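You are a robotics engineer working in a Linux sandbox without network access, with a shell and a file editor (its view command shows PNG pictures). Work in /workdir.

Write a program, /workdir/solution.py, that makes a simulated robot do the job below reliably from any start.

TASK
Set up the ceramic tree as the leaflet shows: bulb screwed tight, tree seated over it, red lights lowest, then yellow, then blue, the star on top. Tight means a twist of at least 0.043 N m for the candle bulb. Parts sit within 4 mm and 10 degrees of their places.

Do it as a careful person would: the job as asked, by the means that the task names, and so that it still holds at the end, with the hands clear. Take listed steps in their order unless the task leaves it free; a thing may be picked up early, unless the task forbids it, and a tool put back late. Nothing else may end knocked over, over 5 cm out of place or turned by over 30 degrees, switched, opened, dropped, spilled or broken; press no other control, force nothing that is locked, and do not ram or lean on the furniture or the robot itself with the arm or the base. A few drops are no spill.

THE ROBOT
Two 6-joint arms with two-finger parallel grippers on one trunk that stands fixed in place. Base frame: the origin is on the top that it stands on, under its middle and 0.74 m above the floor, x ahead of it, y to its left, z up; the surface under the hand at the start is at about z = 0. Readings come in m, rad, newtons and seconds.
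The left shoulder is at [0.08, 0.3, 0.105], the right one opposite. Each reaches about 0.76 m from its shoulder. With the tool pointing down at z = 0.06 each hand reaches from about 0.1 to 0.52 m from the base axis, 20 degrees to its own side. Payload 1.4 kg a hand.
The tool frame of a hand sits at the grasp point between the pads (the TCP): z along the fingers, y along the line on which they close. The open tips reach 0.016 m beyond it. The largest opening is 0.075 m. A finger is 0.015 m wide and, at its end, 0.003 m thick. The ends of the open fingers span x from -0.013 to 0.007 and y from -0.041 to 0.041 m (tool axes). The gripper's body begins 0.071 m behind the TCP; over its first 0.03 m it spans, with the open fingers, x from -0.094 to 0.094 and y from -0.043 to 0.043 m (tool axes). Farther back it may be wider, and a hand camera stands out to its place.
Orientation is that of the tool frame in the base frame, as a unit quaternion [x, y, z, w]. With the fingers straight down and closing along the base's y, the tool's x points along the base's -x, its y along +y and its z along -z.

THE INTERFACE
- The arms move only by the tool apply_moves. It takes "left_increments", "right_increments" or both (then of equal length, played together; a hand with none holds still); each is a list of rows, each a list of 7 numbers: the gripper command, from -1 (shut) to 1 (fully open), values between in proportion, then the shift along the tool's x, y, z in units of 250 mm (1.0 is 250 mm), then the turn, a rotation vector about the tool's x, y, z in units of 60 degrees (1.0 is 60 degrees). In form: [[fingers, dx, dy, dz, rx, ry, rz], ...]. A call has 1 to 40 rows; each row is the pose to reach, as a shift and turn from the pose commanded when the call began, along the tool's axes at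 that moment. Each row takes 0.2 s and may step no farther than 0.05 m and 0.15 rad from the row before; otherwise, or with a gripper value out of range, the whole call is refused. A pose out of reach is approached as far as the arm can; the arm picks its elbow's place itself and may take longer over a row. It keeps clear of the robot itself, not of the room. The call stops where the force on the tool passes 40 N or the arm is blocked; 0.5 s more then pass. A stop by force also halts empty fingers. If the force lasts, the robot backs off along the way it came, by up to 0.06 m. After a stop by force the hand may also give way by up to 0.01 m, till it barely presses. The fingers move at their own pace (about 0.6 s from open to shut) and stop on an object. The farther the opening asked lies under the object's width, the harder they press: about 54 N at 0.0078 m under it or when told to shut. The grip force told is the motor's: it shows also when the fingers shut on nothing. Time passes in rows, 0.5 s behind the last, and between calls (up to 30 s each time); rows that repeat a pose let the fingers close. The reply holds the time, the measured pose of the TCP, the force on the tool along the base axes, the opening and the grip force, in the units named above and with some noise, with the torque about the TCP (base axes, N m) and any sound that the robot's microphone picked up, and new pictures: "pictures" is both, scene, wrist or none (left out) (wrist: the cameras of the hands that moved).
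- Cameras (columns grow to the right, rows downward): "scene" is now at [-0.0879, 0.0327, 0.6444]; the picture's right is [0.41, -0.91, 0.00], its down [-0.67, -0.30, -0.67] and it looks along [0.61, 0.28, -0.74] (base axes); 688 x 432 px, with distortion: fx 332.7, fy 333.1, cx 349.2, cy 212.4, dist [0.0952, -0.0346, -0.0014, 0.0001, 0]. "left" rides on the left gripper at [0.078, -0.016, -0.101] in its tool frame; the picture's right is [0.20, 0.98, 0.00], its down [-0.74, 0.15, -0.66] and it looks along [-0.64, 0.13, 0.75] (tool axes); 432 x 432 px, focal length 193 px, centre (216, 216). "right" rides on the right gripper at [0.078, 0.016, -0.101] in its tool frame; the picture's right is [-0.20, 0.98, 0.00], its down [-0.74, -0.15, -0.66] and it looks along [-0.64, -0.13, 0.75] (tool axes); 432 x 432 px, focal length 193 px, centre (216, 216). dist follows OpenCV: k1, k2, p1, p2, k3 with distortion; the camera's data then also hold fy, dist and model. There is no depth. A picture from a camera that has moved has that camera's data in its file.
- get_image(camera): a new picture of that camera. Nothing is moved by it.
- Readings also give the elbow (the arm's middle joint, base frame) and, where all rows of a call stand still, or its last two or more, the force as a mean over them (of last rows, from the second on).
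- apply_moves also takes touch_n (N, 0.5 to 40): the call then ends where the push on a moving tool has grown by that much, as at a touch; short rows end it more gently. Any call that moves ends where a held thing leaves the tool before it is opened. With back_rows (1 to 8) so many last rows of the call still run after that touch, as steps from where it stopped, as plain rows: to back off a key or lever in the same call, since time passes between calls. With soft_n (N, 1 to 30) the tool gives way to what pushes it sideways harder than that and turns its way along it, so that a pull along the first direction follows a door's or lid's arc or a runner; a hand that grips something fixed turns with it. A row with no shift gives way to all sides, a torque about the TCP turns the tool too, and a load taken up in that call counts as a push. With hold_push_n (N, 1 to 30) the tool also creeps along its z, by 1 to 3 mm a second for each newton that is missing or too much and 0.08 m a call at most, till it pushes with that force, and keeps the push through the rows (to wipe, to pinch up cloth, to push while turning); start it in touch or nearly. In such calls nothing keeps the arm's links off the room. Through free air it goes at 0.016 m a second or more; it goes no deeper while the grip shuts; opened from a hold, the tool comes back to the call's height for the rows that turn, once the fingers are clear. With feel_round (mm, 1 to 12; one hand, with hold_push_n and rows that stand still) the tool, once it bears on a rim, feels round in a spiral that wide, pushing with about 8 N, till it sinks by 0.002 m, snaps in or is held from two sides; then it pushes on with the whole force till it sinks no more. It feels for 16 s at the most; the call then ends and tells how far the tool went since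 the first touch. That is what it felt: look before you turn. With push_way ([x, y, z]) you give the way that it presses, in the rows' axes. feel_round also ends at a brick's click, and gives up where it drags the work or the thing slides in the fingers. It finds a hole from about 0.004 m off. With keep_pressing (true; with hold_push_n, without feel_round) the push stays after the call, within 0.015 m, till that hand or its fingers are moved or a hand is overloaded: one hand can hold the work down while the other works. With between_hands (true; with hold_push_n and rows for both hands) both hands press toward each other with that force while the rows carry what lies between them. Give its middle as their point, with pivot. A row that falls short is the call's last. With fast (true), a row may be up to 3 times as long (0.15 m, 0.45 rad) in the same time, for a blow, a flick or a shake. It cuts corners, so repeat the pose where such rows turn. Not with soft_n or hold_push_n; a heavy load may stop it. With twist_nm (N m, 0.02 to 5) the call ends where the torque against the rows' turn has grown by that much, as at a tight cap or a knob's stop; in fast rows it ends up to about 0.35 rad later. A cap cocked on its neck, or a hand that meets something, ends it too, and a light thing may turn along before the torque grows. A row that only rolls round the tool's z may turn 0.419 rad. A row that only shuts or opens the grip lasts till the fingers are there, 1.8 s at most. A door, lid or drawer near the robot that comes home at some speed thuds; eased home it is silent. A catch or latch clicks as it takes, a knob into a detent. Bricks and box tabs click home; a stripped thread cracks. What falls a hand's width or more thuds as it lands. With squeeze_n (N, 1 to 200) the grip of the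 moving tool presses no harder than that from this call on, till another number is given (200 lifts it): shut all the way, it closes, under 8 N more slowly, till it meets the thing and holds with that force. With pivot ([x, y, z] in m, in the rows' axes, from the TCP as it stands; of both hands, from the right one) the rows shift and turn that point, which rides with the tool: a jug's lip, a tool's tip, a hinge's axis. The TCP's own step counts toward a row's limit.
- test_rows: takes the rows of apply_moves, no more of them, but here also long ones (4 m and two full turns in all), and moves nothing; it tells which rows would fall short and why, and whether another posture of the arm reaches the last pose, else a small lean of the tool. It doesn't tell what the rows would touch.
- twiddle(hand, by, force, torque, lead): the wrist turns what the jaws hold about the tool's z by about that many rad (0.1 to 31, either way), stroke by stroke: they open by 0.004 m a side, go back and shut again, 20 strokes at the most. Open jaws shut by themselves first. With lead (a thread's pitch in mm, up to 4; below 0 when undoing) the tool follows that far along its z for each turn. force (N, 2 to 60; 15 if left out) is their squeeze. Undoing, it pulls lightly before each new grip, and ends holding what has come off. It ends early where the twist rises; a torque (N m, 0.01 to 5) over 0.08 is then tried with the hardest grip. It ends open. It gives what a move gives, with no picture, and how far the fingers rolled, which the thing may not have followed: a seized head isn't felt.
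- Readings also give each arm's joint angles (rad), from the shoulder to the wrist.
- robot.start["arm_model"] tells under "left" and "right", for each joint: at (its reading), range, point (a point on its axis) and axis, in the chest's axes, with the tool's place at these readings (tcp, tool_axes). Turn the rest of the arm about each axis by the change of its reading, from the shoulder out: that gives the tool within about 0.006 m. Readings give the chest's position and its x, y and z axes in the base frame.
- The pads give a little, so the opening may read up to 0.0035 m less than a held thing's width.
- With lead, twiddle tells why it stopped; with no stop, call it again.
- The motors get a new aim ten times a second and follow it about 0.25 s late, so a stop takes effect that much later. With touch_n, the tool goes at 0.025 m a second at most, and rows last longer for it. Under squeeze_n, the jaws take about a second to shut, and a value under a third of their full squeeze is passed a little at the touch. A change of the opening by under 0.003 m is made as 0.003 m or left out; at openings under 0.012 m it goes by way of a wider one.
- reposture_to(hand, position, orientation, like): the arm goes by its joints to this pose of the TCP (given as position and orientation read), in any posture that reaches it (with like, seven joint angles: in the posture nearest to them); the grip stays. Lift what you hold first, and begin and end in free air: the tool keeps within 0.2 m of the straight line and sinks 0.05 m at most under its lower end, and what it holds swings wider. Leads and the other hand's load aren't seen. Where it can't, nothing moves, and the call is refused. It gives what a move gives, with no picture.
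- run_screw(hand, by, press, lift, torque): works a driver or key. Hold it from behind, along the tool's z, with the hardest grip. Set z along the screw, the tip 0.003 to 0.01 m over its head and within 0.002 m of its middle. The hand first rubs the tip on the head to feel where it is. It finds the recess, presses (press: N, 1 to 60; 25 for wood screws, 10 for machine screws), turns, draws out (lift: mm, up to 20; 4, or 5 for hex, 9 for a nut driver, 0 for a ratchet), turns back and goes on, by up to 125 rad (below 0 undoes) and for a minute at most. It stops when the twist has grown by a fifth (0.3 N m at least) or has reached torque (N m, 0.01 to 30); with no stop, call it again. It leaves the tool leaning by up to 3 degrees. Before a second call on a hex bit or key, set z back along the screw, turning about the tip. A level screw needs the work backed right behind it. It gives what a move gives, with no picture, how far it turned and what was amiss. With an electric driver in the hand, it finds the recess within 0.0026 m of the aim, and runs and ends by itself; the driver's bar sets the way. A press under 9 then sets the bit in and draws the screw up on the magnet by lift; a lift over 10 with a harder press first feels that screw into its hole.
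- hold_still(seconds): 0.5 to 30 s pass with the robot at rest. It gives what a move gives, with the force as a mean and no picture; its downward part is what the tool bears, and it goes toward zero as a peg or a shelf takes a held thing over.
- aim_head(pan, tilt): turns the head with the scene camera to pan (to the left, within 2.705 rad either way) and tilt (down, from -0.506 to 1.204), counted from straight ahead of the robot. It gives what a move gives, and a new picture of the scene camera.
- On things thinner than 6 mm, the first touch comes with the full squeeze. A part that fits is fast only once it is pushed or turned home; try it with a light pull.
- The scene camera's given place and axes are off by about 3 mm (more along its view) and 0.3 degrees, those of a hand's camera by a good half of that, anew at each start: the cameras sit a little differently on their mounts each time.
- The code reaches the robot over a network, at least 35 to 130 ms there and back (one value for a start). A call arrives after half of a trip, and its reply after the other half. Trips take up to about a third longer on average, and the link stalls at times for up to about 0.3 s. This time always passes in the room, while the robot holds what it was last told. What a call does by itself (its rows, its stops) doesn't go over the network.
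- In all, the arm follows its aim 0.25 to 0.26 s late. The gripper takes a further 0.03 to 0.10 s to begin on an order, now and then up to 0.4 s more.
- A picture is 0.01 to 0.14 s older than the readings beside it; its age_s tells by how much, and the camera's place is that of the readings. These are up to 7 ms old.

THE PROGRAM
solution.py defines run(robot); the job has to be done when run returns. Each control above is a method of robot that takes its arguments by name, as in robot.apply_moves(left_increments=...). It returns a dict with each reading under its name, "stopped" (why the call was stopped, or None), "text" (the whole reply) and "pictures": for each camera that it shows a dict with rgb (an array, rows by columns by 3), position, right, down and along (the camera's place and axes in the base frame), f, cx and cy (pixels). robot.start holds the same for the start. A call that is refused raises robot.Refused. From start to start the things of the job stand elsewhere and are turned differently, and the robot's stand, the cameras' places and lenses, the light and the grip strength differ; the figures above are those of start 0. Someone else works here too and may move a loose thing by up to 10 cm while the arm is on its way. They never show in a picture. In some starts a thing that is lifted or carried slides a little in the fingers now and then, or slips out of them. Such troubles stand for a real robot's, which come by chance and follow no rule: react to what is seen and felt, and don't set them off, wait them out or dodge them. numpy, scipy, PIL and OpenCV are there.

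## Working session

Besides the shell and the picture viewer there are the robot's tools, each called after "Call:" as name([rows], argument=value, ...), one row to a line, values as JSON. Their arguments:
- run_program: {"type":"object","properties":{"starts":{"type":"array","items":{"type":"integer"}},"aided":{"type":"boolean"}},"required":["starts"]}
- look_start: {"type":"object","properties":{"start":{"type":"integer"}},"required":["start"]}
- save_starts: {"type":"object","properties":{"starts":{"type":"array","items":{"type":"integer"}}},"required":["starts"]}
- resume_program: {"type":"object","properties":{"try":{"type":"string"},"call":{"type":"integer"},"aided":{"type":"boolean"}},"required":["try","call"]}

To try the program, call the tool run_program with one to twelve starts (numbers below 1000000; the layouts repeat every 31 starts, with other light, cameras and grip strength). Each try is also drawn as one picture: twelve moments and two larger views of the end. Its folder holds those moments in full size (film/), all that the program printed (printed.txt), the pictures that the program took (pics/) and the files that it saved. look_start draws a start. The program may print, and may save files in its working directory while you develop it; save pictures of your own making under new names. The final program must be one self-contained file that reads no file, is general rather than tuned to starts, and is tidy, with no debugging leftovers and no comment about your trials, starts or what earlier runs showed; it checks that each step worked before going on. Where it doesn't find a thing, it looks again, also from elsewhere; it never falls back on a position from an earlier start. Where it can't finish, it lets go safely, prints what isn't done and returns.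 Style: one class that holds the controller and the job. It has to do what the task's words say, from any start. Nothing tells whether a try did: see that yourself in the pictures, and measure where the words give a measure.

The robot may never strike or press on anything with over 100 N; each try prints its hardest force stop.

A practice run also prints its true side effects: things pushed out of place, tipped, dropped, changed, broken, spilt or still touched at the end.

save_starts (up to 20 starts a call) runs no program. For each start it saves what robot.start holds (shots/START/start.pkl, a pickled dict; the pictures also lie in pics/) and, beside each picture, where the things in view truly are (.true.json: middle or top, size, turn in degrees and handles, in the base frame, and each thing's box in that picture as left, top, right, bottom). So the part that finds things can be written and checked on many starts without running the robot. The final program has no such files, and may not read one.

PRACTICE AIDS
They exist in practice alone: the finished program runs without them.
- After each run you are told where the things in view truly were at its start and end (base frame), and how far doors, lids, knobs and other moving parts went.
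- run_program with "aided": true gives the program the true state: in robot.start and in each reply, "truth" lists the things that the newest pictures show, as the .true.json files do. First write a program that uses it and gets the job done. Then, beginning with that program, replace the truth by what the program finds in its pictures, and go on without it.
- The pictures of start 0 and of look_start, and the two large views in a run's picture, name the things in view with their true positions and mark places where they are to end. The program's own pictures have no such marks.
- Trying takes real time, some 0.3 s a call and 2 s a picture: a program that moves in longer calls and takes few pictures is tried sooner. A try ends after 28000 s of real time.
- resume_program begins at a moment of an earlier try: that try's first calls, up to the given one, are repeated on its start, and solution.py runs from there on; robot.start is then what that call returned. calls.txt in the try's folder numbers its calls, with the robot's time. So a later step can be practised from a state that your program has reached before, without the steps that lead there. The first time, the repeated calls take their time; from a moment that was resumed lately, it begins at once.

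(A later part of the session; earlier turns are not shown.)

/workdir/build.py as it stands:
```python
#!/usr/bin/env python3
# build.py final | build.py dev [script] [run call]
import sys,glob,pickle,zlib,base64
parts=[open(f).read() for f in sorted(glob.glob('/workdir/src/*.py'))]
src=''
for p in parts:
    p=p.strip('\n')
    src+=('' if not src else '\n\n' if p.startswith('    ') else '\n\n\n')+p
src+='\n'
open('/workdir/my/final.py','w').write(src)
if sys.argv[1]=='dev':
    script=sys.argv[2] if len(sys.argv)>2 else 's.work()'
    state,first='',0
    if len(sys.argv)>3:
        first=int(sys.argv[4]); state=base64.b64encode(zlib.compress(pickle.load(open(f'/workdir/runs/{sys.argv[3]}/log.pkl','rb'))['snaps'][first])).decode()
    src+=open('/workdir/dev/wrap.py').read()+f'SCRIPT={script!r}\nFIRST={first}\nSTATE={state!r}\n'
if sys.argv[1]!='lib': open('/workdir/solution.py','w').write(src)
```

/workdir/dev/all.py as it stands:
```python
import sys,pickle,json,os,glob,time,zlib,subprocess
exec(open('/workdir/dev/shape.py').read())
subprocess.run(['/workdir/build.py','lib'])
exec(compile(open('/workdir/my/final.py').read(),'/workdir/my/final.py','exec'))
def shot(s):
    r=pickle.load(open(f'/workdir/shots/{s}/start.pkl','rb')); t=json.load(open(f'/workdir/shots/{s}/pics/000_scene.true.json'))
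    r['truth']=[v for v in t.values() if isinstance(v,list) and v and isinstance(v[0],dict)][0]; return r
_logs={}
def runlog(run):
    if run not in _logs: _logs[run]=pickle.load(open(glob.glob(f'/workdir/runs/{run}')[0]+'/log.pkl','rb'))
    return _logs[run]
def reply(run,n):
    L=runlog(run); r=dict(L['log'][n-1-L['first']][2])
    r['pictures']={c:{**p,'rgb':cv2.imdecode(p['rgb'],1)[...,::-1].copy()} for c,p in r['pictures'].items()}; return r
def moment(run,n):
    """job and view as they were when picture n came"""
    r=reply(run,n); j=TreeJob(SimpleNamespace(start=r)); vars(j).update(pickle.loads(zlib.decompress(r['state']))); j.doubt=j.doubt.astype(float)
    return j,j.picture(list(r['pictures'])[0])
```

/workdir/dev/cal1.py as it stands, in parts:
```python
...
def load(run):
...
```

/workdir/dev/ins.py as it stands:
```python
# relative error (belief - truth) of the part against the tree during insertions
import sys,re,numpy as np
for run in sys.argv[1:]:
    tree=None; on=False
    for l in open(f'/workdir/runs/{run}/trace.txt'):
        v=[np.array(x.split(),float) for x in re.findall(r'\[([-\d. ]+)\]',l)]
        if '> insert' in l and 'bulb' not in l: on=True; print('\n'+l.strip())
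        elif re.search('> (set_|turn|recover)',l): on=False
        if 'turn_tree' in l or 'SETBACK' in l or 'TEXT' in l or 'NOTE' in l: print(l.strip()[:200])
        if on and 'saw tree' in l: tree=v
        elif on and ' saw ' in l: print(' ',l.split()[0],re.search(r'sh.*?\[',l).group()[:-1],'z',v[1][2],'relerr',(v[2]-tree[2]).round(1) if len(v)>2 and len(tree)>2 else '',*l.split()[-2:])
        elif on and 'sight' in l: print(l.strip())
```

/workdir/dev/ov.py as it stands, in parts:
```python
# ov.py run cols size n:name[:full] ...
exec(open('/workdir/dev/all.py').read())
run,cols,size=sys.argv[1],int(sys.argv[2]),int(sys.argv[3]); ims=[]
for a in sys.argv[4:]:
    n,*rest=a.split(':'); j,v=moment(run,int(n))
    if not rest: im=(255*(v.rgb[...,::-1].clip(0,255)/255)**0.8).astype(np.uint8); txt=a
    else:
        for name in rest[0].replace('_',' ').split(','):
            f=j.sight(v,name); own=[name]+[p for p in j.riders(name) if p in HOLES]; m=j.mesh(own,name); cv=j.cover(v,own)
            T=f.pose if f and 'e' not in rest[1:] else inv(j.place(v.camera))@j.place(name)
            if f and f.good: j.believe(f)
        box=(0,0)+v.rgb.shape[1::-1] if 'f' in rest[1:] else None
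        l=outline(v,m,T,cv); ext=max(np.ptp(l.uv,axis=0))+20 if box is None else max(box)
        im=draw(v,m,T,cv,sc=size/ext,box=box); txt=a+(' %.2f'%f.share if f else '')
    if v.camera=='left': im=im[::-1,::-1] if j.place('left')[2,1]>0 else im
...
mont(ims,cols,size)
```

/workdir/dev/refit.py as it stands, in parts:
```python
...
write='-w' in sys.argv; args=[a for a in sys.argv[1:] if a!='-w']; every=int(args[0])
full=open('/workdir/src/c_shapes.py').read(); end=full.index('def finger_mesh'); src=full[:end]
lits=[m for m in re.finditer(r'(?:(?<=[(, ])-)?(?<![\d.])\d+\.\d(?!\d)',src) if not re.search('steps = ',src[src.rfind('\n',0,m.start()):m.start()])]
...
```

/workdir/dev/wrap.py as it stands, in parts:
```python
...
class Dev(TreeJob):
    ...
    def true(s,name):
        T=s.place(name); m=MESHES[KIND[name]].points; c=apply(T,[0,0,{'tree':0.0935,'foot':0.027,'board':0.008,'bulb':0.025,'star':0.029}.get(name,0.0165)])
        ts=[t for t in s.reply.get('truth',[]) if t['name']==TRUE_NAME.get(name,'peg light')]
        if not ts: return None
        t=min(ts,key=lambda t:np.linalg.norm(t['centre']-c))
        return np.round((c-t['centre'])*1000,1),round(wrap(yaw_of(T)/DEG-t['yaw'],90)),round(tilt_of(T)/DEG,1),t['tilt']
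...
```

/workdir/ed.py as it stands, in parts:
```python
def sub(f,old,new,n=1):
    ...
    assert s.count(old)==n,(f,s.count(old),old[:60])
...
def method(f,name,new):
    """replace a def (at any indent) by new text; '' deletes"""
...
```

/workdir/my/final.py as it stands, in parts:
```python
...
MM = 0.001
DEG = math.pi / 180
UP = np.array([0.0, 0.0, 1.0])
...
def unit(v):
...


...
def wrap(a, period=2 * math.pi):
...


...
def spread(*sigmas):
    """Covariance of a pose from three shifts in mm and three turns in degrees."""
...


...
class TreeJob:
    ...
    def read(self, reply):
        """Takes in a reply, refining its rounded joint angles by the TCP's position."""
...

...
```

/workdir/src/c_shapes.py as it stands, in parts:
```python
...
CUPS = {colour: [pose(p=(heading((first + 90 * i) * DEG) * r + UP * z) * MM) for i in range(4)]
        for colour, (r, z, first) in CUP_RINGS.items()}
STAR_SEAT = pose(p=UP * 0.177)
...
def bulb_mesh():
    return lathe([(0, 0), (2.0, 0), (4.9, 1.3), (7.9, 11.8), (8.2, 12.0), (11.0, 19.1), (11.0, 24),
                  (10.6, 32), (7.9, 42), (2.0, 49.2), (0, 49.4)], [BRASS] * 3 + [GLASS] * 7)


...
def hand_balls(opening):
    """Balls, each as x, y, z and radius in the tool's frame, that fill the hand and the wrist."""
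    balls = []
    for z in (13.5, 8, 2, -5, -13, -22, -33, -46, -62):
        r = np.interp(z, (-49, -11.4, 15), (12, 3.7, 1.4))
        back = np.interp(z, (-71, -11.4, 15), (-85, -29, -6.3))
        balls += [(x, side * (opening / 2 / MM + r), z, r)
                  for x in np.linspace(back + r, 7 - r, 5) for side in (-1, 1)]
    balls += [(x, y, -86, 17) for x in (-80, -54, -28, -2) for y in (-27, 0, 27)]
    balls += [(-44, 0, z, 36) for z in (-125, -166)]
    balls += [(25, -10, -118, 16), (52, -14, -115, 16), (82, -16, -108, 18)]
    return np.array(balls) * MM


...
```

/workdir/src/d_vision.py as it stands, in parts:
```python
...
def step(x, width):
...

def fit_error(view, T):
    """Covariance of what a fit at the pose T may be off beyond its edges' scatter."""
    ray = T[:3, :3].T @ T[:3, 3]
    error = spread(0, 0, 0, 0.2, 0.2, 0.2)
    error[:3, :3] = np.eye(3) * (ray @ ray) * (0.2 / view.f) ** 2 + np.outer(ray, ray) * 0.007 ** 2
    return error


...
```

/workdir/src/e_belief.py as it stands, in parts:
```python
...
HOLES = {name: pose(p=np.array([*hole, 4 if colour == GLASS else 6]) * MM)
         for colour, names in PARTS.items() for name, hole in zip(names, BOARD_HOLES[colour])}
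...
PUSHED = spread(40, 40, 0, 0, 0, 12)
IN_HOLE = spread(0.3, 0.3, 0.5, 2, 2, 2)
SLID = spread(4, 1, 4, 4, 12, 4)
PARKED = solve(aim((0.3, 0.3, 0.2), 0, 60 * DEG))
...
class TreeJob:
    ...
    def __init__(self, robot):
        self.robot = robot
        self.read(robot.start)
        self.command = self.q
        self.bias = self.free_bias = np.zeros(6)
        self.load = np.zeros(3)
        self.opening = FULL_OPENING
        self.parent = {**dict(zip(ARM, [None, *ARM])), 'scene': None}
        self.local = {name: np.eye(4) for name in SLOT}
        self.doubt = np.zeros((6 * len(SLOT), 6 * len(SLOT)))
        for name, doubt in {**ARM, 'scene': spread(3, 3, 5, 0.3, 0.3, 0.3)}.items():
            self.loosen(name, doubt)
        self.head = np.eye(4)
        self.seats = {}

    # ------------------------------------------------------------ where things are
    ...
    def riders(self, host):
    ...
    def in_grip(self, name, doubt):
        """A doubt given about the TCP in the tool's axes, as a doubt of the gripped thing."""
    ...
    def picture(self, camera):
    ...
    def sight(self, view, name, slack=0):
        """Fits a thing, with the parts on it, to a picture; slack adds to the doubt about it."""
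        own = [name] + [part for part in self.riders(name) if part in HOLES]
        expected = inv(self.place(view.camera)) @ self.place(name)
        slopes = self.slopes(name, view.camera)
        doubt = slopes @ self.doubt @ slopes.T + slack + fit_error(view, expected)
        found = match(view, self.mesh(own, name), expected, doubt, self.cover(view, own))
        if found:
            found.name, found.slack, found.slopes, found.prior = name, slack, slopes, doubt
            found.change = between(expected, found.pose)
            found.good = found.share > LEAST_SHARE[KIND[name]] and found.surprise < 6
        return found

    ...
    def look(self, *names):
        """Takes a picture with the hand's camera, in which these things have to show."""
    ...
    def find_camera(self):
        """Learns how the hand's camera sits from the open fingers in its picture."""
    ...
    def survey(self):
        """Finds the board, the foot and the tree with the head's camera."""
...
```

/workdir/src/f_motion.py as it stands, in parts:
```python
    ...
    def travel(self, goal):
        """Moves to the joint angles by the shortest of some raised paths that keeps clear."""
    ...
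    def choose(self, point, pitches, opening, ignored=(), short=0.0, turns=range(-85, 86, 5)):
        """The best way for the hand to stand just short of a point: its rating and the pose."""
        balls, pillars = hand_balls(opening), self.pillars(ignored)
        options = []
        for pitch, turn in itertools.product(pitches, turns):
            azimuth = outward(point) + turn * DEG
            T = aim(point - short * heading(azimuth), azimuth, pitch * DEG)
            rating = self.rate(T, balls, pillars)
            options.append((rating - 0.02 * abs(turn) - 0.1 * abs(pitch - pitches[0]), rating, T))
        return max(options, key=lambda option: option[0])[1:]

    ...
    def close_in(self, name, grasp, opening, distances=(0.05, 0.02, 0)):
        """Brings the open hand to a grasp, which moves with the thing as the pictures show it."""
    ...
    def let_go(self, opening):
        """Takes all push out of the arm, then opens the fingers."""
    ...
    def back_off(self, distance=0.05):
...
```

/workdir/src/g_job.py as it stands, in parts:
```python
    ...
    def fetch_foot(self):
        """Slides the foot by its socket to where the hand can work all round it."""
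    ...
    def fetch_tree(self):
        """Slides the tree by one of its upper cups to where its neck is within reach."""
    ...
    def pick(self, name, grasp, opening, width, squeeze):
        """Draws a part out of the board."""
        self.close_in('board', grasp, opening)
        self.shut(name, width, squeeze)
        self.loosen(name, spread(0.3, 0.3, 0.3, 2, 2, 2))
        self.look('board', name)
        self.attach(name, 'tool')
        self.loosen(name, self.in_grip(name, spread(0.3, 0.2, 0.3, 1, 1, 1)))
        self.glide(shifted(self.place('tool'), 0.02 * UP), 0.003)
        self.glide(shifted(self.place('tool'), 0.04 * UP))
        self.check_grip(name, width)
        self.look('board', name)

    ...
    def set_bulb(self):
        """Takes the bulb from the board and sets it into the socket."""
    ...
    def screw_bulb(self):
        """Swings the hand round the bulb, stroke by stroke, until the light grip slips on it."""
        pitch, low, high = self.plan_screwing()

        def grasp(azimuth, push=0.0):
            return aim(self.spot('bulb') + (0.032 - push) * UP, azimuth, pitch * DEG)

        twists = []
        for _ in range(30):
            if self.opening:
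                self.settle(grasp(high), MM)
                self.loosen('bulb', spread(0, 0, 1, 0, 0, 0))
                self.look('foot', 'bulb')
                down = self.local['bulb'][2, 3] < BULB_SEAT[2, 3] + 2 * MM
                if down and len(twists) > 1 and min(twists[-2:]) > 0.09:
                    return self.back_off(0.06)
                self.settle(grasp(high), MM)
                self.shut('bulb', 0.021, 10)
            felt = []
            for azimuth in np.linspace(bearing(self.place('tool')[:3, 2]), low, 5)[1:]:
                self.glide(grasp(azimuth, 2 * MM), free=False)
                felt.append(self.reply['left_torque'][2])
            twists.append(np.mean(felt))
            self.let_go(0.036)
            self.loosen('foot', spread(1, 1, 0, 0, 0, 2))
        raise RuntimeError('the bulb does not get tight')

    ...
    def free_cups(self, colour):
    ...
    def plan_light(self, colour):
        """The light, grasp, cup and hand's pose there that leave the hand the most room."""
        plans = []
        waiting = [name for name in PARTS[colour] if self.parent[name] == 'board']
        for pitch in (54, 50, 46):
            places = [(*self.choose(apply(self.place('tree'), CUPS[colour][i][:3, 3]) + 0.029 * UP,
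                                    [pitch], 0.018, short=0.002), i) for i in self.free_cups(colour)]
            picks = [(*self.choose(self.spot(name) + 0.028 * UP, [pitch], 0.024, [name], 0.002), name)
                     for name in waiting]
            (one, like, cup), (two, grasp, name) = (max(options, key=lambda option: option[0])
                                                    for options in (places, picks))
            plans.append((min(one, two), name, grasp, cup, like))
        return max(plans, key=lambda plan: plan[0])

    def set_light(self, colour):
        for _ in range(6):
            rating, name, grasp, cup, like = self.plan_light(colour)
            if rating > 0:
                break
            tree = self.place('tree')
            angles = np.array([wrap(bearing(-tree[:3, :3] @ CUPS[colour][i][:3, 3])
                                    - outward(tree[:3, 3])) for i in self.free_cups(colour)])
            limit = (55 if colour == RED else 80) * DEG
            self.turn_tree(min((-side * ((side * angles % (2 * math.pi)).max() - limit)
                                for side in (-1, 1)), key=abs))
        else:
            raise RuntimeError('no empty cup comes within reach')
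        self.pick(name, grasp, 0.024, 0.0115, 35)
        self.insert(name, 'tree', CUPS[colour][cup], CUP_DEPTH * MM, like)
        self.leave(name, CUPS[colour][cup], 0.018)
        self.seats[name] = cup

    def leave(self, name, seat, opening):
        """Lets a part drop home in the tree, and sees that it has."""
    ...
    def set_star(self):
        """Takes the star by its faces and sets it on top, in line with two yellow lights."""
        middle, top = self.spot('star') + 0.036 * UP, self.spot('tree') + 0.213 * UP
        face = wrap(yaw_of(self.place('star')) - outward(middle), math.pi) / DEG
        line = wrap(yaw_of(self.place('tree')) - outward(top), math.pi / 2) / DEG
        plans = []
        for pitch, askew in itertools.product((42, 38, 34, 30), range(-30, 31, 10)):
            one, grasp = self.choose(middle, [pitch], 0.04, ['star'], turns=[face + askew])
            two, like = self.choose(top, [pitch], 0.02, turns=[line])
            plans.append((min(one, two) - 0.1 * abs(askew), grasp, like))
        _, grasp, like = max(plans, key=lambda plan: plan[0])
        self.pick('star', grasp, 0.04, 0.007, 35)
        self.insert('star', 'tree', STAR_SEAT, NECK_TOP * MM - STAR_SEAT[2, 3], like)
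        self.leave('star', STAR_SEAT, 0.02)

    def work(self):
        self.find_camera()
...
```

View /workdir/my/m.jpg

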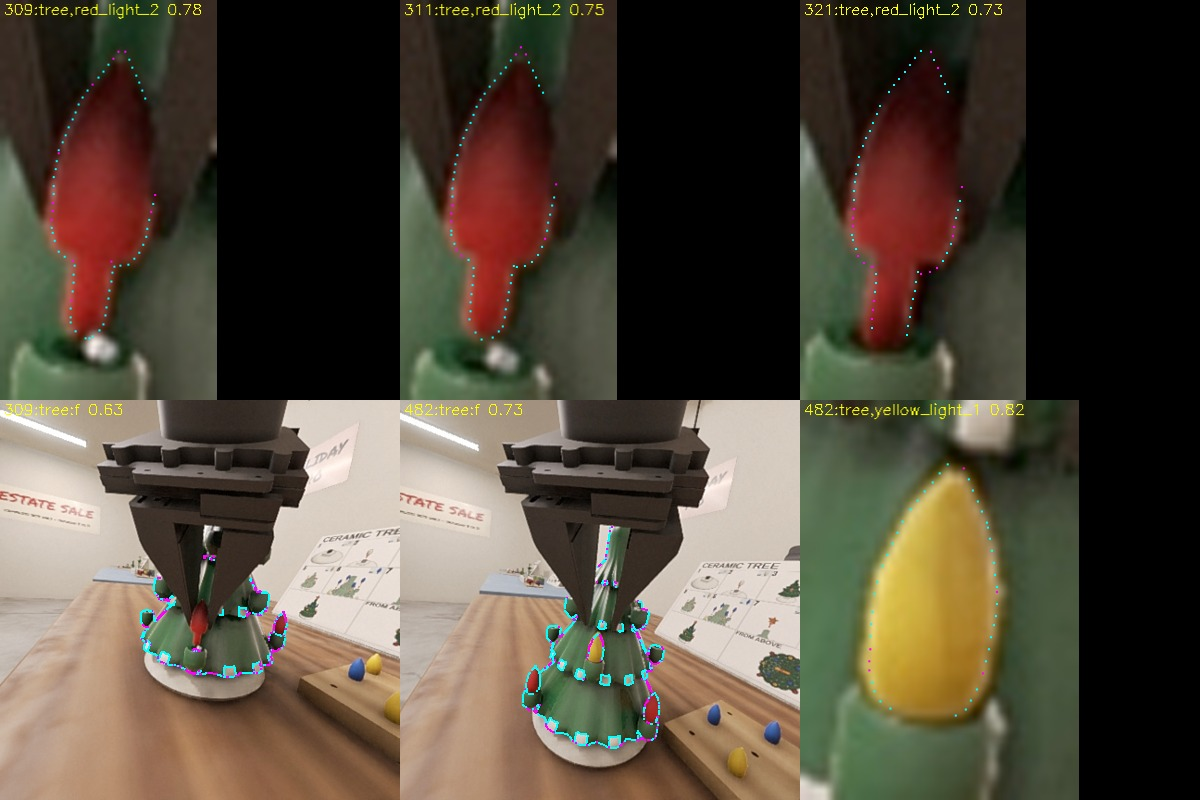

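```bash
cd /workdir; python3 - <<'E'
exec(open('/workdir/ed.py').read())
sub('dev/all.py',"    r=reply(run,n); j=TreeJob","    while not reply(run,n)['pictures']: n+=1\n    r=reply(run,n); j=TreeJob")
E
python3 dev/ov.py 017_start8 3 400 309:tree,red_light_2 321:tree,red_light_2 76:foot,bulb 204:tree 482:tree 346:tree
```

```text
(no output)
```

View /workdir/my/m.jpg

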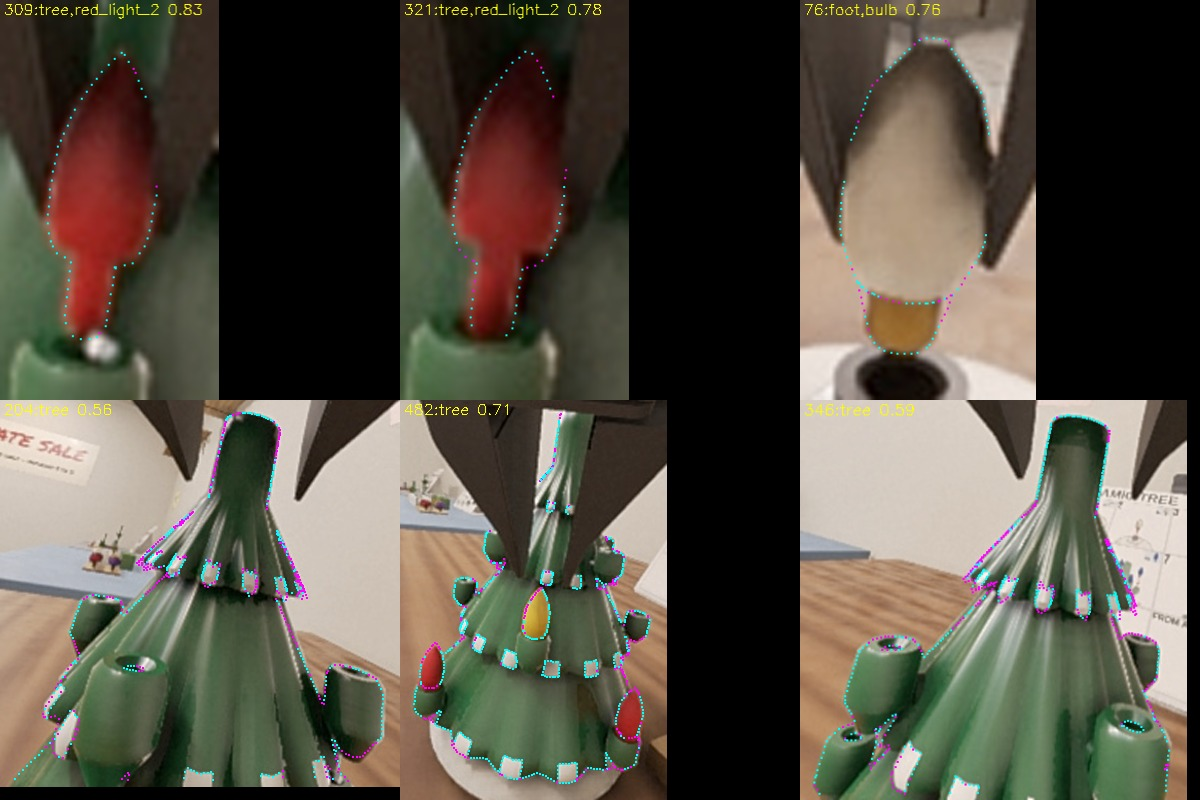

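```bash
cd /workdir; cat > /tmp/e.py <<'E'
exec(open('/workdir/ed.py').read())
f='c_shapes.py'
sub(f,"(4.9, 1.3), (7.9, 11.8), (8.2, 12.0)","(4.9, 1.3), (5, 11), (7.9, 11.8)")
sub(f,"    balls += [(25, -10, -118, 16), (52, -14, -115, 16), (82, -16, -108, 18)]\n",
"""    balls += [(25, -10, -118, 16), (52, -14, -115, 16), (82, -16, -108, 18)]
    balls += list(np.outer(np.linspace(0.15, 0.85, 12), (78, -16, -101, 0)))
""")
sub(f,'''"""Balls, each as x, y, z and radius in the tool's frame, that fill the hand and the wrist."""''','''"""Balls (x, y, z, radius) in the tool's frame that fill the hand and its line of sight."""''')
f='d_vision.py'
method(f,'fit_error','''
def fit_error(view, T, small):
    """Covariance of what a fit at the pose T may be off beyond its edges' scatter."""
    ray = T[:3, :3].T @ T[:3, 3]
    across = unit(np.cross(ray, UP))
    error = spread(0, 0, 0, 0.2, 0.2, 0.2)
    error[:3, :3] = np.eye(3) * (ray @ ray) * (0.2 / view.f) ** 2
    error[:3, :3] += np.outer(ray, ray) * (0.02 if small else 0.006) ** 2
    error[3:, 3:] += np.outer(across, across) * small * (4 * DEG) ** 2
    return error
''')
f='e_belief.py'
sub(f,"fit_error(view, expected)","fit_error(view, expected, name in HOLES)")
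sub(f,"IN_HOLE = spread(0.3, 0.3, 0.5, 2, 2, 2)","IN_HOLE = spread(0.2, 0.2, 0.3, 0.5, 0.5, 2)")
f='f_motion.py'
sub(f,"""        balls, pillars = hand_balls(opening), self.pillars(ignored)
        options = []""","""        balls = np.vstack([hand_balls(opening), hand_balls(opening / 2)])
        pillars, options = self.pillars(ignored), []""")
f='g_job.py'
sub(f,"spread(0.3, 0.3, 0.3, 2, 2, 2))\n        self.look('board', name)","self.in_grip(name, spread(0.2, 0.4, 0.2, 1.5, 0.5, 1.5)))\n        self.look('board', name)")
sub(f,"spread(0.3, 0.2, 0.3, 1, 1, 1)","spread(0.2, 0.2, 0.2, 1, 0.7, 1)")
method(f,'work','''
    def next_step(self):
        if 'bulb' not in self.done:
            return self.fit_bulb
        if self.parent['foot'] != 'tree':
            return self.seat_tree
        for colour in CUPS:
            if self.free_cups(colour):
                return lambda: self.set_light(colour)
        if 'star' not in self.seats:
            return self.set_star

    def fit_bulb(self):
        if self.parent['bulb'] == 'board':
            self.fetch_foot()
            self.fetch_tree()
        if self.parent['bulb'] != 'foot':
            self.set_bulb()
        self.screw_bulb()
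        self.done.add('bulb')

    def recover(self):
        if self.riders('tool'):
            if self.reply['left_grip_width'] < 3 * MM or self.parent['tree'] == 'tool':
                self.picture('left')
                self.picture('scene')
                raise RuntimeError('lost')
        elif not self.opening:
            self.let_go(self.reply['left_grip_width'] + 0.012)
        self.back_off()
        self.travel(PARKED)
        self.survey()

    def work(self):
        self.find_camera()
        self.survey()
        self.finish()

    def finish(self):
        setbacks = 0
        while setbacks < 5 and (step := self.next_step()):
            try:
                step()
            except RuntimeError:
                setbacks += 1
                self.recover()
        self.travel(PARKED)
''')
sub(f,"        self.leave('star', STAR_SEAT, 0.02)\n","        self.leave('star', STAR_SEAT, 0.02)\n        self.seats['star'] = 0\n")
sub(f,"        self.pick('star', grasp, 0.04, 0.007, 35)\n","        if self.parent['star'] == 'board':\n            self.pick('star', grasp, 0.04, 0.007, 35)\n")
sub(f,"        self.pick(name, grasp, 0.024, 0.0115, 35)\n","        if self.riders('tool'):\n            name = self.riders('tool')[0]\n        else:\n            self.pick(name, grasp, 0.024, 0.0115, 35)\n")
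sub(f,"if self.parent[name] == 'board']","if self.parent[name] in ('board', 'tool')]")
sub(f,"        twists = []\n","        twists = []\n        if self.opening:\n            self.close_in('foot', grasp(high), 0.036)\n")
sub('e_belief.py',"        self.seats = {}\n","        self.seats, self.done = {}, set()\n")
sub('dev/wrap.py',"{'tree':0.0935,'foot':0.027,'board':0.008,'bulb':0.025,'star':0.029}","{'tree':0.0936,'foot':0.027,'board':0.008,'bulb':0.0247,'star':0.029}")
E
python3 /tmp/e.py; python3 dev/mock.py 8 3 5 | cut -c1-200; ./build.py dev
```

```text
8 r4/46 r4/46  T72 r4/46  T72 r4/46 y4/46 y2/50 y2/54  T-71 y2/50 b3/50 b3/50 b2/46 b0/46 star0,42 331 208 13s
3 r4/46 r4/46  T72 r4/46  T72 r4/46 y4/46 y2/50 y2/54  T-71 y2/50 b3/50 b3/50 b1/46 b1/46 star0,42 328 205 13s
5 r4/46 r2/46 r1/46  T-72 r0/46 y4/46 y4/46 y2/54  T-71 y2/54 b3/50 b2/46 b2/46  T72 b1/46 star0,42 326 203 13s
```

Call:
run_program(starts=[1,2,3,8], aided=true)

```text
start 1: the program ran to its end; ended at 139 s after 54 calls; force stops 0; side effects: none; picture: runs/018_start1/film.png
truly, at the start (base frame, m): tree foot middle [0.558, 0.019, 0.027], turned 175.0 degrees; glazed tree middle [0.755, 0.047, 0.094], turned 169.0 degrees; peg light middle [0.43, -0.022, 0.022], turned 166.0 degrees; peg light middle [0.382, -0.052, 0.022], turned 166.0 degrees; peg light middle [0.334, -0.081, 0.022], turned 166.0 degrees; peg light middle [0.314, 0.006, 0.022], turned 166.0 degrees; peg light middle [0.412, -0.1, 0.022], turned 166.0 degrees; peg light middle [0.392, -0.013, 0.022], turned 166.0 degrees; peg light middle [0.343, -0.042, 0.022], turned 166.0 degrees; peg light middle [0.295, -0.072, 0.022], turned 166.0 degrees; peg light middle [0.421, -0.061, 0.022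], turned 166.0 degrees; peg light middle [0.373, -0.09, 0.022], turned 166.0 degrees; peg light middle [0.353, -0.003, 0.022], turned 166.0 degrees; peg light middle [0.304, -0.033, 0.022], turned 166.0 degrees; tree star middle [0.252, -0.056, 0.035], turned 166.0 degrees; candle bulb middle [0.268, 0.007, 0.029], turned 166.0 degrees
truly, at the end (base frame, m): tree foot middle [0.462, 0.046, 0.027], turned 171.0 degrees; glazed tree middle [0.755, 0.047, 0.094], turned 169.0 degrees; peg light middle [0.384, -0.006, 0.022], turned 178.0 degrees; peg light middle [0.343, -0.044, 0.022], turned 178.0 degrees; peg light middle [0.301, -0.082, 0.022], turned 178.0 degrees; peg light middle [0.265, -0.001, 0.022], turned 177.0 degrees; peg light middle [0.381, -0.085, 0.022], turned 178.0 degrees; peg light middle [0.344, -0.004, 0.022], turned 178.0 degrees; peg light middle [0.303, -0.042, 0.022], turned 178.0 degrees; peg light middle [0.261, -0.08, 0.022], turned 178.0 degrees; peg light middle [0.383, -0.046, 0.022], turned 178.0 degrees; peg light middle [0.341, -0.083, 0.022], turned 178.0 degrees; peg light middle [0.305, -0.003, 0.022], turned 178.0 degrees; peg light middle [0.263, -0.04, 0.022], turned 178.0 degrees; tree star middle [0.216, -0.073, 0.035], turned 178.0 degrees; candle bulb middle [0.219, -0.008, 0.029], turned 178.0 degrees
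26 SETBACK close_in the tree is not seen where it should be
32 SETBACK close_in the tree is not seen where it should be
38 SETBACK close_in the tree is not seen where it should be
44 SETBACK close_in the tree is not seen where it should be
50 SETBACK close_in the tree is not seen where it should be
calls 54 pics 20 cpu 10

start 2: the program ran to its end; ended at 1842 s after 972 calls; force stops 0; side effects: none; picture: runs/018_start2/film.png
truly, at the start (base frame, m): tree foot middle [0.567, -0.002, 0.027], turned 178.0 degrees; glazed tree middle [0.791, 0.077, 0.094], turned 162.0 degrees; peg light middle [0.402, 0.094, 0.022], turned -158.0 degrees; peg light middle [0.379, 0.042, 0.022], turned -158.0 degrees; peg light middle [0.357, -0.01, 0.022], turned -158.0 degrees; peg light middle [0.29, 0.049, 0.022], turned -158.0 degrees; peg light middle [0.431, 0.019, 0.022], turned -158.0 degrees; peg light middle [0.364, 0.079, 0.022], turned -158.0 degrees; peg light middle [0.342, 0.027, 0.022], turned -158.0 degrees; peg light middle [0.32, -0.025, 0.022], turned -158.0 degrees; peg light middle [0.416, 0.056, 0.022], turned -158.0 degrees; peg light middle [0.394, 0.004, 0.022], turned -158.0 degrees; peg light middle [0.327, 0.064, 0.022], turned -158.0 degrees; peg light middle [0.305, 0.012, 0.022], turned -158.0 degrees; tree star middle [0.276, -0.037, 0.035], turned -158.0 degrees; candle bulb middle [0.252, 0.023, 0.029], turned -158.0 degrees
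truly, at the end (base frame, m): tree foot middle [0.506, 0.139, 0.027], turned -51.0 degrees; glazed tree middle [0.506, 0.139, 0.122], turned -49.0 degrees; peg light middle [0.502, 0.064, 0.056], turned -37.0 degrees; peg light middle [0.431, 0.144, 0.056], turned -106.0 degrees; peg light middle [0.511, 0.214, 0.056], turned 164.0 degrees; peg light middle [0.467, 0.184, 0.101], turned -174.0 degrees; peg light middle [0.461, 0.099, 0.101], turned -88.0 degrees; peg light middle [0.551, 0.179, 0.101], turned -174.0 degrees; peg light middle [0.461, 0.142, 0.144], turned -45.0 degrees; peg light middle [0.552, 0.136, 0.144], turned -23.0 degrees; peg light middle [0.51, 0.184, 0.144], turned -126.0 degrees; peg light middle [0.504, 0.094, 0.144], turned -18.0 degrees; tree star middle [0.507, 0.139, 0.234], turned 131.0 degrees; tree leaflet middle [0.536, -0.202, 0.133], turned -177.0 degrees; peg light board middle [0.337, 0.026, 0.008], turned -158.0 degrees
300 SETBACK insert the red light 1 does not go in
343 SETBACK insert the red light 1 does not go in
402 SETBACK insert the red light 1 does not go in
447 SETBACK insert the red light 1 does not go in
calls 972 pics 263 cpu 69

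start 3: the program ran to its end; ended at 1834 s after 909 calls; force stops 0; side effects: none; picture: runs/018_start3/film.png
truly, at the start (base frame, m): tree foot middle [0.569, 0.051, 0.027], turned -172.0 degrees; glazed tree middle [0.778, 0.101, 0.094], turned 172.0 degrees; peg light middle [0.435, 0.135, 0.022], turned -168.0 degrees; peg light middle [0.404, 0.088, 0.022], turned -168.0 degrees; peg light middle [0.373, 0.04, 0.022], turned -168.0 degrees; peg light middle [0.318, 0.111, 0.022], turned -168.0 degrees; peg light middle [0.452, 0.057, 0.022], turned -168.0 degrees; peg light middle [0.396, 0.127, 0.022], turned -168.0 degrees; peg light middle [0.365, 0.08, 0.022], turned -168.0 degrees; peg light middle [0.334, 0.032, 0.022], turned -168.0 degrees; peg light middle [0.443, 0.096, 0.022], turned -168.0 degrees; peg light middle [0.413, 0.049, 0.022], turned -168.0 degrees; peg light middle [0.357, 0.119, 0.022], turned -168.0 degrees; peg light middle [0.326, 0.071, 0.022], turned -168.0 degrees; tree star middle [0.289, 0.028, 0.035], turned -168.0 degrees; candle bulb middle [0.276, 0.092, 0.029], turned -168.0 degrees
truly, at the end (base frame, m): tree foot middle [0.549, 0.203, 0.027], turned -38.0 degrees; glazed tree middle [0.549, 0.203, 0.122], turned -36.0 degrees; peg light middle [0.561, 0.129, 0.056], turned -33.0 degrees; peg light middle [0.475, 0.192, 0.056], turned -111.0 degrees; peg light middle [0.537, 0.277, 0.056], turned 150.0 degrees; peg light middle [0.514, 0.154, 0.101], turned -88.0 degrees; peg light middle [0.584, 0.251, 0.101], turned 173.0 degrees; peg light middle [0.501, 0.239, 0.101], turned -176.0 degrees; peg light middle [0.594, 0.21, 0.144], turned -34.0 degrees; peg light middle [0.504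, 0.196, 0.144], turned -122.0 degrees; peg light middle [0.542, 0.248, 0.144], turned -137.0 degrees; peg light middle [0.555, 0.158, 0.144], turned -29.0 degrees; tree star middle [0.549, 0.203, 0.234], turned 143.0 degrees; peg light board middle [0.359, 0.079, 0.008], turned -169.0 degrees; tree leaflet middle [0.616, -0.28, 0.133], turned 161.0 degrees
436 SETBACK insert the red light 2 does not go in
666 SETBACK travel a pose is out of reach
calls 909 pics 248 cpu 64

start 8: the program ran to its end; ended at 1548 s after 834 calls; force stops 0; side effects: none; picture: runs/018_start8/film.png
truly, at the start (base frame, m): tree foot middle [0.563, -0.011, 0.027], turned -172.0 degrees; glazed tree middle [0.762, 0.0, 0.094], turned -173.0 degrees; peg light middle [0.419, 0.097, 0.022], turned -180.0 degrees; peg light middle [0.379, 0.056, 0.022], turned -180.0 degrees; peg light middle [0.339, 0.016, 0.022], turned -180.0 degrees; peg light middle [0.299, 0.096, 0.022], turned -180.0 degrees; peg light middle [0.419, 0.017, 0.022], turned -180.0 degrees; peg light middle [0.379, 0.096, 0.022], turned -180.0 degrees; peg light middle [0.339, 0.056, 0.022], turned -180.0 degrees; peg light middle [0.299, 0.016, 0.022], turned -180.0 degrees; peg light middle [0.419, 0.057, 0.022], turned -180.0 degrees; peg light middle [0.379, 0.016, 0.022], turned -180.0 degrees; peg light middle [0.339, 0.096, 0.022], turned -180.0 degrees; peg light middle [0.299, 0.056, 0.022], turned -180.0 degrees; tree star middle [0.254, 0.021, 0.035], turned -180.0 degrees; candle bulb middle [0.254, 0.086, 0.029], turned -180.0 degrees
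truly, at the end (base frame, m): tree foot middle [0.498, 0.17, 0.027], turned -117.0 degrees; glazed tree middle [0.498, 0.17, 0.122], turned -118.0 degrees; peg light middle [0.426, 0.149, 0.056], turned -125.0 degrees; peg light middle [0.519, 0.099, 0.056], turned -32.0 degrees; peg light middle [0.476, 0.242, 0.056], turned 154.0 degrees; peg light middle [0.526, 0.223, 0.101], turned 107.0 degrees; peg light middle [0.445, 0.199, 0.101], turned 178.0 degrees; peg light middle [0.469, 0.118, 0.101], turned -109.0 degrees; peg light middle [0.454, 0.158, 0.144], turned -129.0 degrees; peg light middle [0.511, 0.128, 0.144], turned -113.0 degrees; peg light middle [0.541, 0.183, 0.144], turned 151.0 degrees; peg light middle [0.485, 0.214, 0.144], turned 155.0 degrees; tree star middle [0.498, 0.17, 0.234], turned 152.0 degrees; tree leaflet middle [0.516, -0.256, 0.133], turned 174.0 degrees; peg light board middle [0.33, 0.056, 0.008], turned -180.0 degrees
325 SETBACK insert the red light 1 does not go in
calls 834 pics 233 cpu 57
```

```bash
cd /workdir; python3 -c "
import cv2
im=cv2.imread('runs/018_start2/film.png'); print(im.shape); cv2.imwrite('my/m.jpg',cv2.resize(im,None,fx=0.7,fy=0.7,interpolation=cv2.INTER_AREA))"; grep -v ' move' runs/018_start1/trace.txt | head -42 | cut -c1-170
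```

```text
(1000, 1280, 3)
0 > survey t=0
1  sight scene board BAD sh 0.21 n 478 sur 1.3  [-1.7 -6.8 -2.9 -0.1 -0.1 -6.1]
1  sight scene board BAD sh 0.24 n 480 sur 1.1  [-1.8  1.7 -3.4 -0.  -0.1  5.2]
1  saw board sh 0.79 n 461 sur 0.5  [-0.4  0.1 -0.7 -0.2 -0.1 -1.4] at [338.2 -45.9  -0. ] err
1  sight scene foot BAD sh 0.29 n 166 sur 2.3  [-21.7  -3.9   1.8   0.    0.2  50.8]
1  sight scene foot BAD sh 0.28 n 164 sur 3.4  [-12.  -33.2  -3.   -0.2   0.1 -39.4]
1  saw foot sh 0.94 n 157 sur 0.7  [ 5.  -0.7  1.8  0.1 -0.2 -8. ] at [555.2  14.1   0. ] err [-2.8 -4.9  0. ] -3 0.0 0
1  saw tree sh 0.83 n 367 sur 1.4  [ 10.6  -3.   -5.4  -0.1   0.1 -11.1] at [754.   42.8  -0. ] err [-1.  -4.1 -0.4] 0 0.0 0
1 > fetch_foot t=1
1 > close_in foot t=1
1 > travel t=1
4  saw foot sh 0.72 n 366 sur 3.9  [ -8.  -48.6  -0.4   1.4  -0.1  -5.2] at [554.4  11.1   0. ] err [16.4 44.1  0. ] -4 0.1 0
6  saw foot sh 0.75 n 398 sur 3.2  [ 1.4 -1.3  2.9  0.2 -0.4  0.8] at [554.9  11.    0. ] err [16.8 43.9  0. ] -4 0.1 0
8  saw foot sh 0.77 n 471 sur 1.8  [ 0.2 -1.   1.1  0.1 -0.1  0.4] at [555.2  10.2   0. ] err [17.1 43.2  0. ] -4 0.1 0
10  saw foot sh 0.78 n 527 sur 1.6  [-0.5 -1.1  0.4  0.1  0.   0.2] at [555.2   9.9   0. ] err [17.2 42.9  0. ] -4 0.1 0
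10 > shut foot 200 t=19
11 > drag foot t=21
13  saw foot sh 0.76 n 506 sur 0.6  [ 1.  -0.1  0.6 -0.  -0.1  1.3] at [536.1  26.9   0.1] err [17.  43.8  0.1] 4 0.1 0
15  saw foot sh 0.74 n 507 sur 0.3  [-0.2 -0.  -0.2  0.   0.1  1. ] at [518.7  46.5   0. ] err [15.7 43.4  0. ] 4 0.1 0
17  saw foot sh 0.79 n 491 sur 0.8  [ 0.   0.  -0.3  0.1  0.  -4.3] at [491.6  72.6  -0. ] err [14.6 40.5 -0. ] -1 0.2 0
19  saw foot sh 0.77 n 509 sur 1.3  [ 0.1 -0.   0.1  0.   0.   7.6] at [475.7  86.2   0. ] err [13.7 40.1  0. ] 7 0.2 0
19 > let_go t=36
23  saw foot sh 0.79 n 417 sur 0.4  [ 0.  -1.3  0.3  0.1 -0.  -1.3] at [475.6  84.8   0. ] err [13.6 38.8  0. ] 5 0.0 0
23 > fetch_tree t=43
23 > close_in tree t=43
23 > travel t=43
26  sight left tree BAD sh 0.08 n 656 sur 1.7  [ 0.1 -2.1 -3.9  0.3  0.1 -1.2]
26  sight left tree BAD sh 0.17 n 747 sur 2.3 slack [ -2.7  53.5  -1.1  -0.3   0.7 -17.6]
26 SETBACK close_in the tree is not seen where it should be
26 > recover t=50
27 > travel t=54
28 > survey t=60
29  sight scene board BAD sh 0.18 n 459 sur 0.6  [-0.   0.4  0.3 -0.  -0.   0. ]
29  saw board sh 0.78 n 452 sur 1.4 SLACK [39.3 10.3 -0.4  0.   0.  10.9] at [295.3 -50.2  -0. ] err
29  sight scene foot BAD sh 0.19 n 173 sur 2.0  [-0.7 -4.1 -0.9 -0.1  0.1  0.1]
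29  saw foot sh 0.93 n 167 sur 1.4 SLACK [-13.5 -48.1   1.3   0.   -0.   -6.8] at [460.1  37.8   0. ] err [-1.9 -8.2  0. ] -1 0.0 0
29  saw tree sh 0.80 n 373 sur 1.0  [ 5.3  1.1 -3.7 -0.1  0.1 -0. ] at [754.   38.3  -0. ] err [-0.9 -8.6 -0.4] 0 0.1 0
29 > fetch_foot t=61
29 > fetch_tree t=61
29 > close_in tree t=61
29 > travel t=61
32  sight left tree BAD sh 0.07 n 689 sur 0.7  [ 1.2  0.7  0.1 -0.3  0.1  0.7]
```

View /workdir/my/m.jpg

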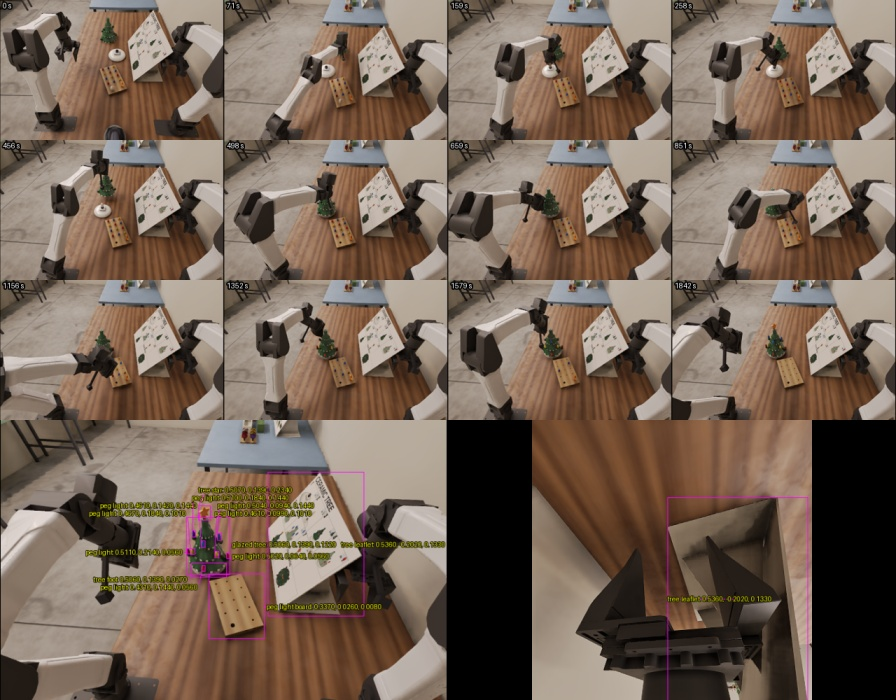

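```bash
cd /workdir; cat > dev/mv.py <<'E'
# when did the true things jump?
import sys,pickle,numpy as np
for run in sys.argv[1:]:
    L=pickle.load(open(f'/workdir/runs/{run}/log.pkl','rb')); last={}
    for i,(c,k,r) in enumerate(L['log']):
        for t in r.get('truth',[]):
            n=t['name']
            if n=='peg light': continue
            if n in last:
                d=np.subtract(t['centre'],last[n][0]['centre']); dist=np.linalg.norm(np.subtract(t['centre'],r['left_position'])[:2])
                if np.linalg.norm(d)>0.012 and abs(d[2])<0.003 and not any(x[2]['left_finger_force']>3 for x in L['log'][last[n][1]:i+1]): print(run,n,'calls',last[n][1]+1+L['first'],i+1+L['first'],'t',r['time'],d.round(3),t['yaw']-last[n][0]['yaw'],'tcp dist %.3f'%dist)
            last[n]=t,i
E
python3 dev/mv.py 018_start1 018_start2 018_start3 018_start8; python3 dev/ins.py 018_start2 | head -50
```

```text
018_start1 tree foot calls 1 2 t 7.6 [-0.02  -0.052  0.   ] 1.0 tcp dist 0.059

253 > insert red light 1 tree t=537
  256 sh 0.83 n 64 sur 1.0   z 73.2 relerr [-0.6  0.5  1. ] 0.2 1
  263 sh 0.81 n 68 sur 1.4   z 57.9 relerr [-0.4  0.1  0.5] 0.1 1
  269 sh 0.76 n 68 sur 1.4   z 51.4 relerr [-0.9  0.3  1.1] 0.4 1
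  271 sh 0.81 n 60 sur 1.3   z 48.2 relerr [-0.6  0.6  0.9] 0.8 5
  280 sh 0.75 n 69 sur 1.8   z 48.6 relerr [-0.4  0.   0.4] 1.6 12
  285 sh 0.70 n 60 sur 0.8   z 45.7 relerr [-0.7  0.3  0.6] 1.4 12
  293 sh 0.76 n 53 sur 1.0   z 42.3 relerr [-0.4 -0.3  0.1] 0.5 13
  299 sh 0.71 n 68 sur 1.7   z 48.6 relerr [-0.5  0.6  0.5] 0.8 18
300 SETBACK insert the red light 1 does not go in

303 > insert red light 1 tree t=625
  306 sh 0.74 n 68 sur 1.2   z 72.1 relerr [-0.5  0.7 -0.1] 0.3 18
  309 sh 0.74 n 71 sur 1.2   z 57.8 relerr [-0.8  1.   0.6] 0.3 18
  314 sh 0.75 n 71 sur 1.2   z 51.3 relerr [-1.   1.3  0.1] 0.3 18
  316 sh 0.77 n 50 sur 1.6   z 42.8 relerr [-0.2  0.9  0.6] 0.5 17
  320 sh 0.76 n 51 sur 1.5   z 42.9 relerr [0.  0.6 0.7] 0.5 17
  327 sh 0.76 n 56 sur 1.0   z 44.6 relerr [-0.5  1.   0.4] 1.2 16
  335 sh 0.76 n 66 sur 1.3   z 51.9 relerr [-0.1  0.5  0.7] 0.1 16
  342 sh 0.76 n 69 sur 1.6   z 47.9 relerr [-0.2  0.1  0.7] 0.2 19
343 SETBACK insert the red light 1 does not go in

346 > insert red light 1 tree t=703
  349 sh 0.75 n 66 sur 1.3   z 71.1 relerr [-1.   0.2  0.9] 0.6 19
  353 sh 0.74 n 70 sur 1.0   z 57.9 relerr [-1.   0.3  0.7] 0.5 19
  361 sh 0.80 n 70 sur 1.4   z 51.8 relerr [-1.4  1.2  0.6] 0.8 18
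  369 sh 0.78 n 66 sur 1.0   z 53.7 relerr [-1.5  0.9  0.5] 0.4 18
  371 sh 0.73 n 55 sur 1.1   z 43.0 relerr [-0.4  0.8  0.8] 0.4 17
  376 sh 0.83 n 67 sur 0.8   z 51.4 relerr [-0.7  0.   0.2] 0.6 16
  381 sh 0.78 n 57 sur 1.2   z 45.1 relerr [-1.   1.4  0.9] 1.1 15
  391 sh 0.80 n 67 sur 1.0   z 52.4 relerr [-0.9  0.7  0.1] 1.6 14
  401 sh 0.77 n 61 sur 1.3   z 48.9 relerr [-1.1  0.5  0.7] 1.6 14
402 SETBACK insert the red light 1 does not go in

405 > insert red light 1 tree t=806
  408 sh 0.74 n 72 sur 1.6   z 71.9 relerr [-2.  -1.1  0.6] 0.7 16
  411 sh 0.75 n 69 sur 1.1   z 57.1 relerr [-2.2 -0.7  0.7] 0.4 15
  414 sh 0.74 n 68 sur 1.1   z 51.9 relerr [-1.6 -0.9  0.5] 0.2 15
  416 sh 0.71 n 54 sur 1.4   z 42.6 relerr [-2.2 -0.9  0.2] 0.1 15
  422 sh 0.71 n 46 sur 0.7   z 42.4 relerr [-1.  -0.6  0. ] 0.4 15
  430 sh 0.67 n 55 sur 1.1   z 43.0 relerr [-1.9 -1.4  0.6] 0.9 13
  440 sh 0.76 n 54 sur 1.7   z 42.3 relerr [-0.8 -0.4 -0.2] 0.7 14
  446 sh 0.78 n 65 sur 0.7   z 49.2 relerr [-1.2 -0.6 -0.2] 1.2 12
447 SETBACK insert the red light 1 does not go in

450 > insert red light 1 tree t=891
  453 sh 0.79 n 67 sur 2.1   z 71.6 relerr [-1.4  1.8  0.1] 0.1 13
  455 sh 0.85 n 64 sur 2.1   z 58.6 relerr [-1.7  1.6  0.1] 0.7 13
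  463 sh 0.81 n 67 sur 1.6   z 51.9 relerr [-1.3  1.5  0.4] 0.3 12
```

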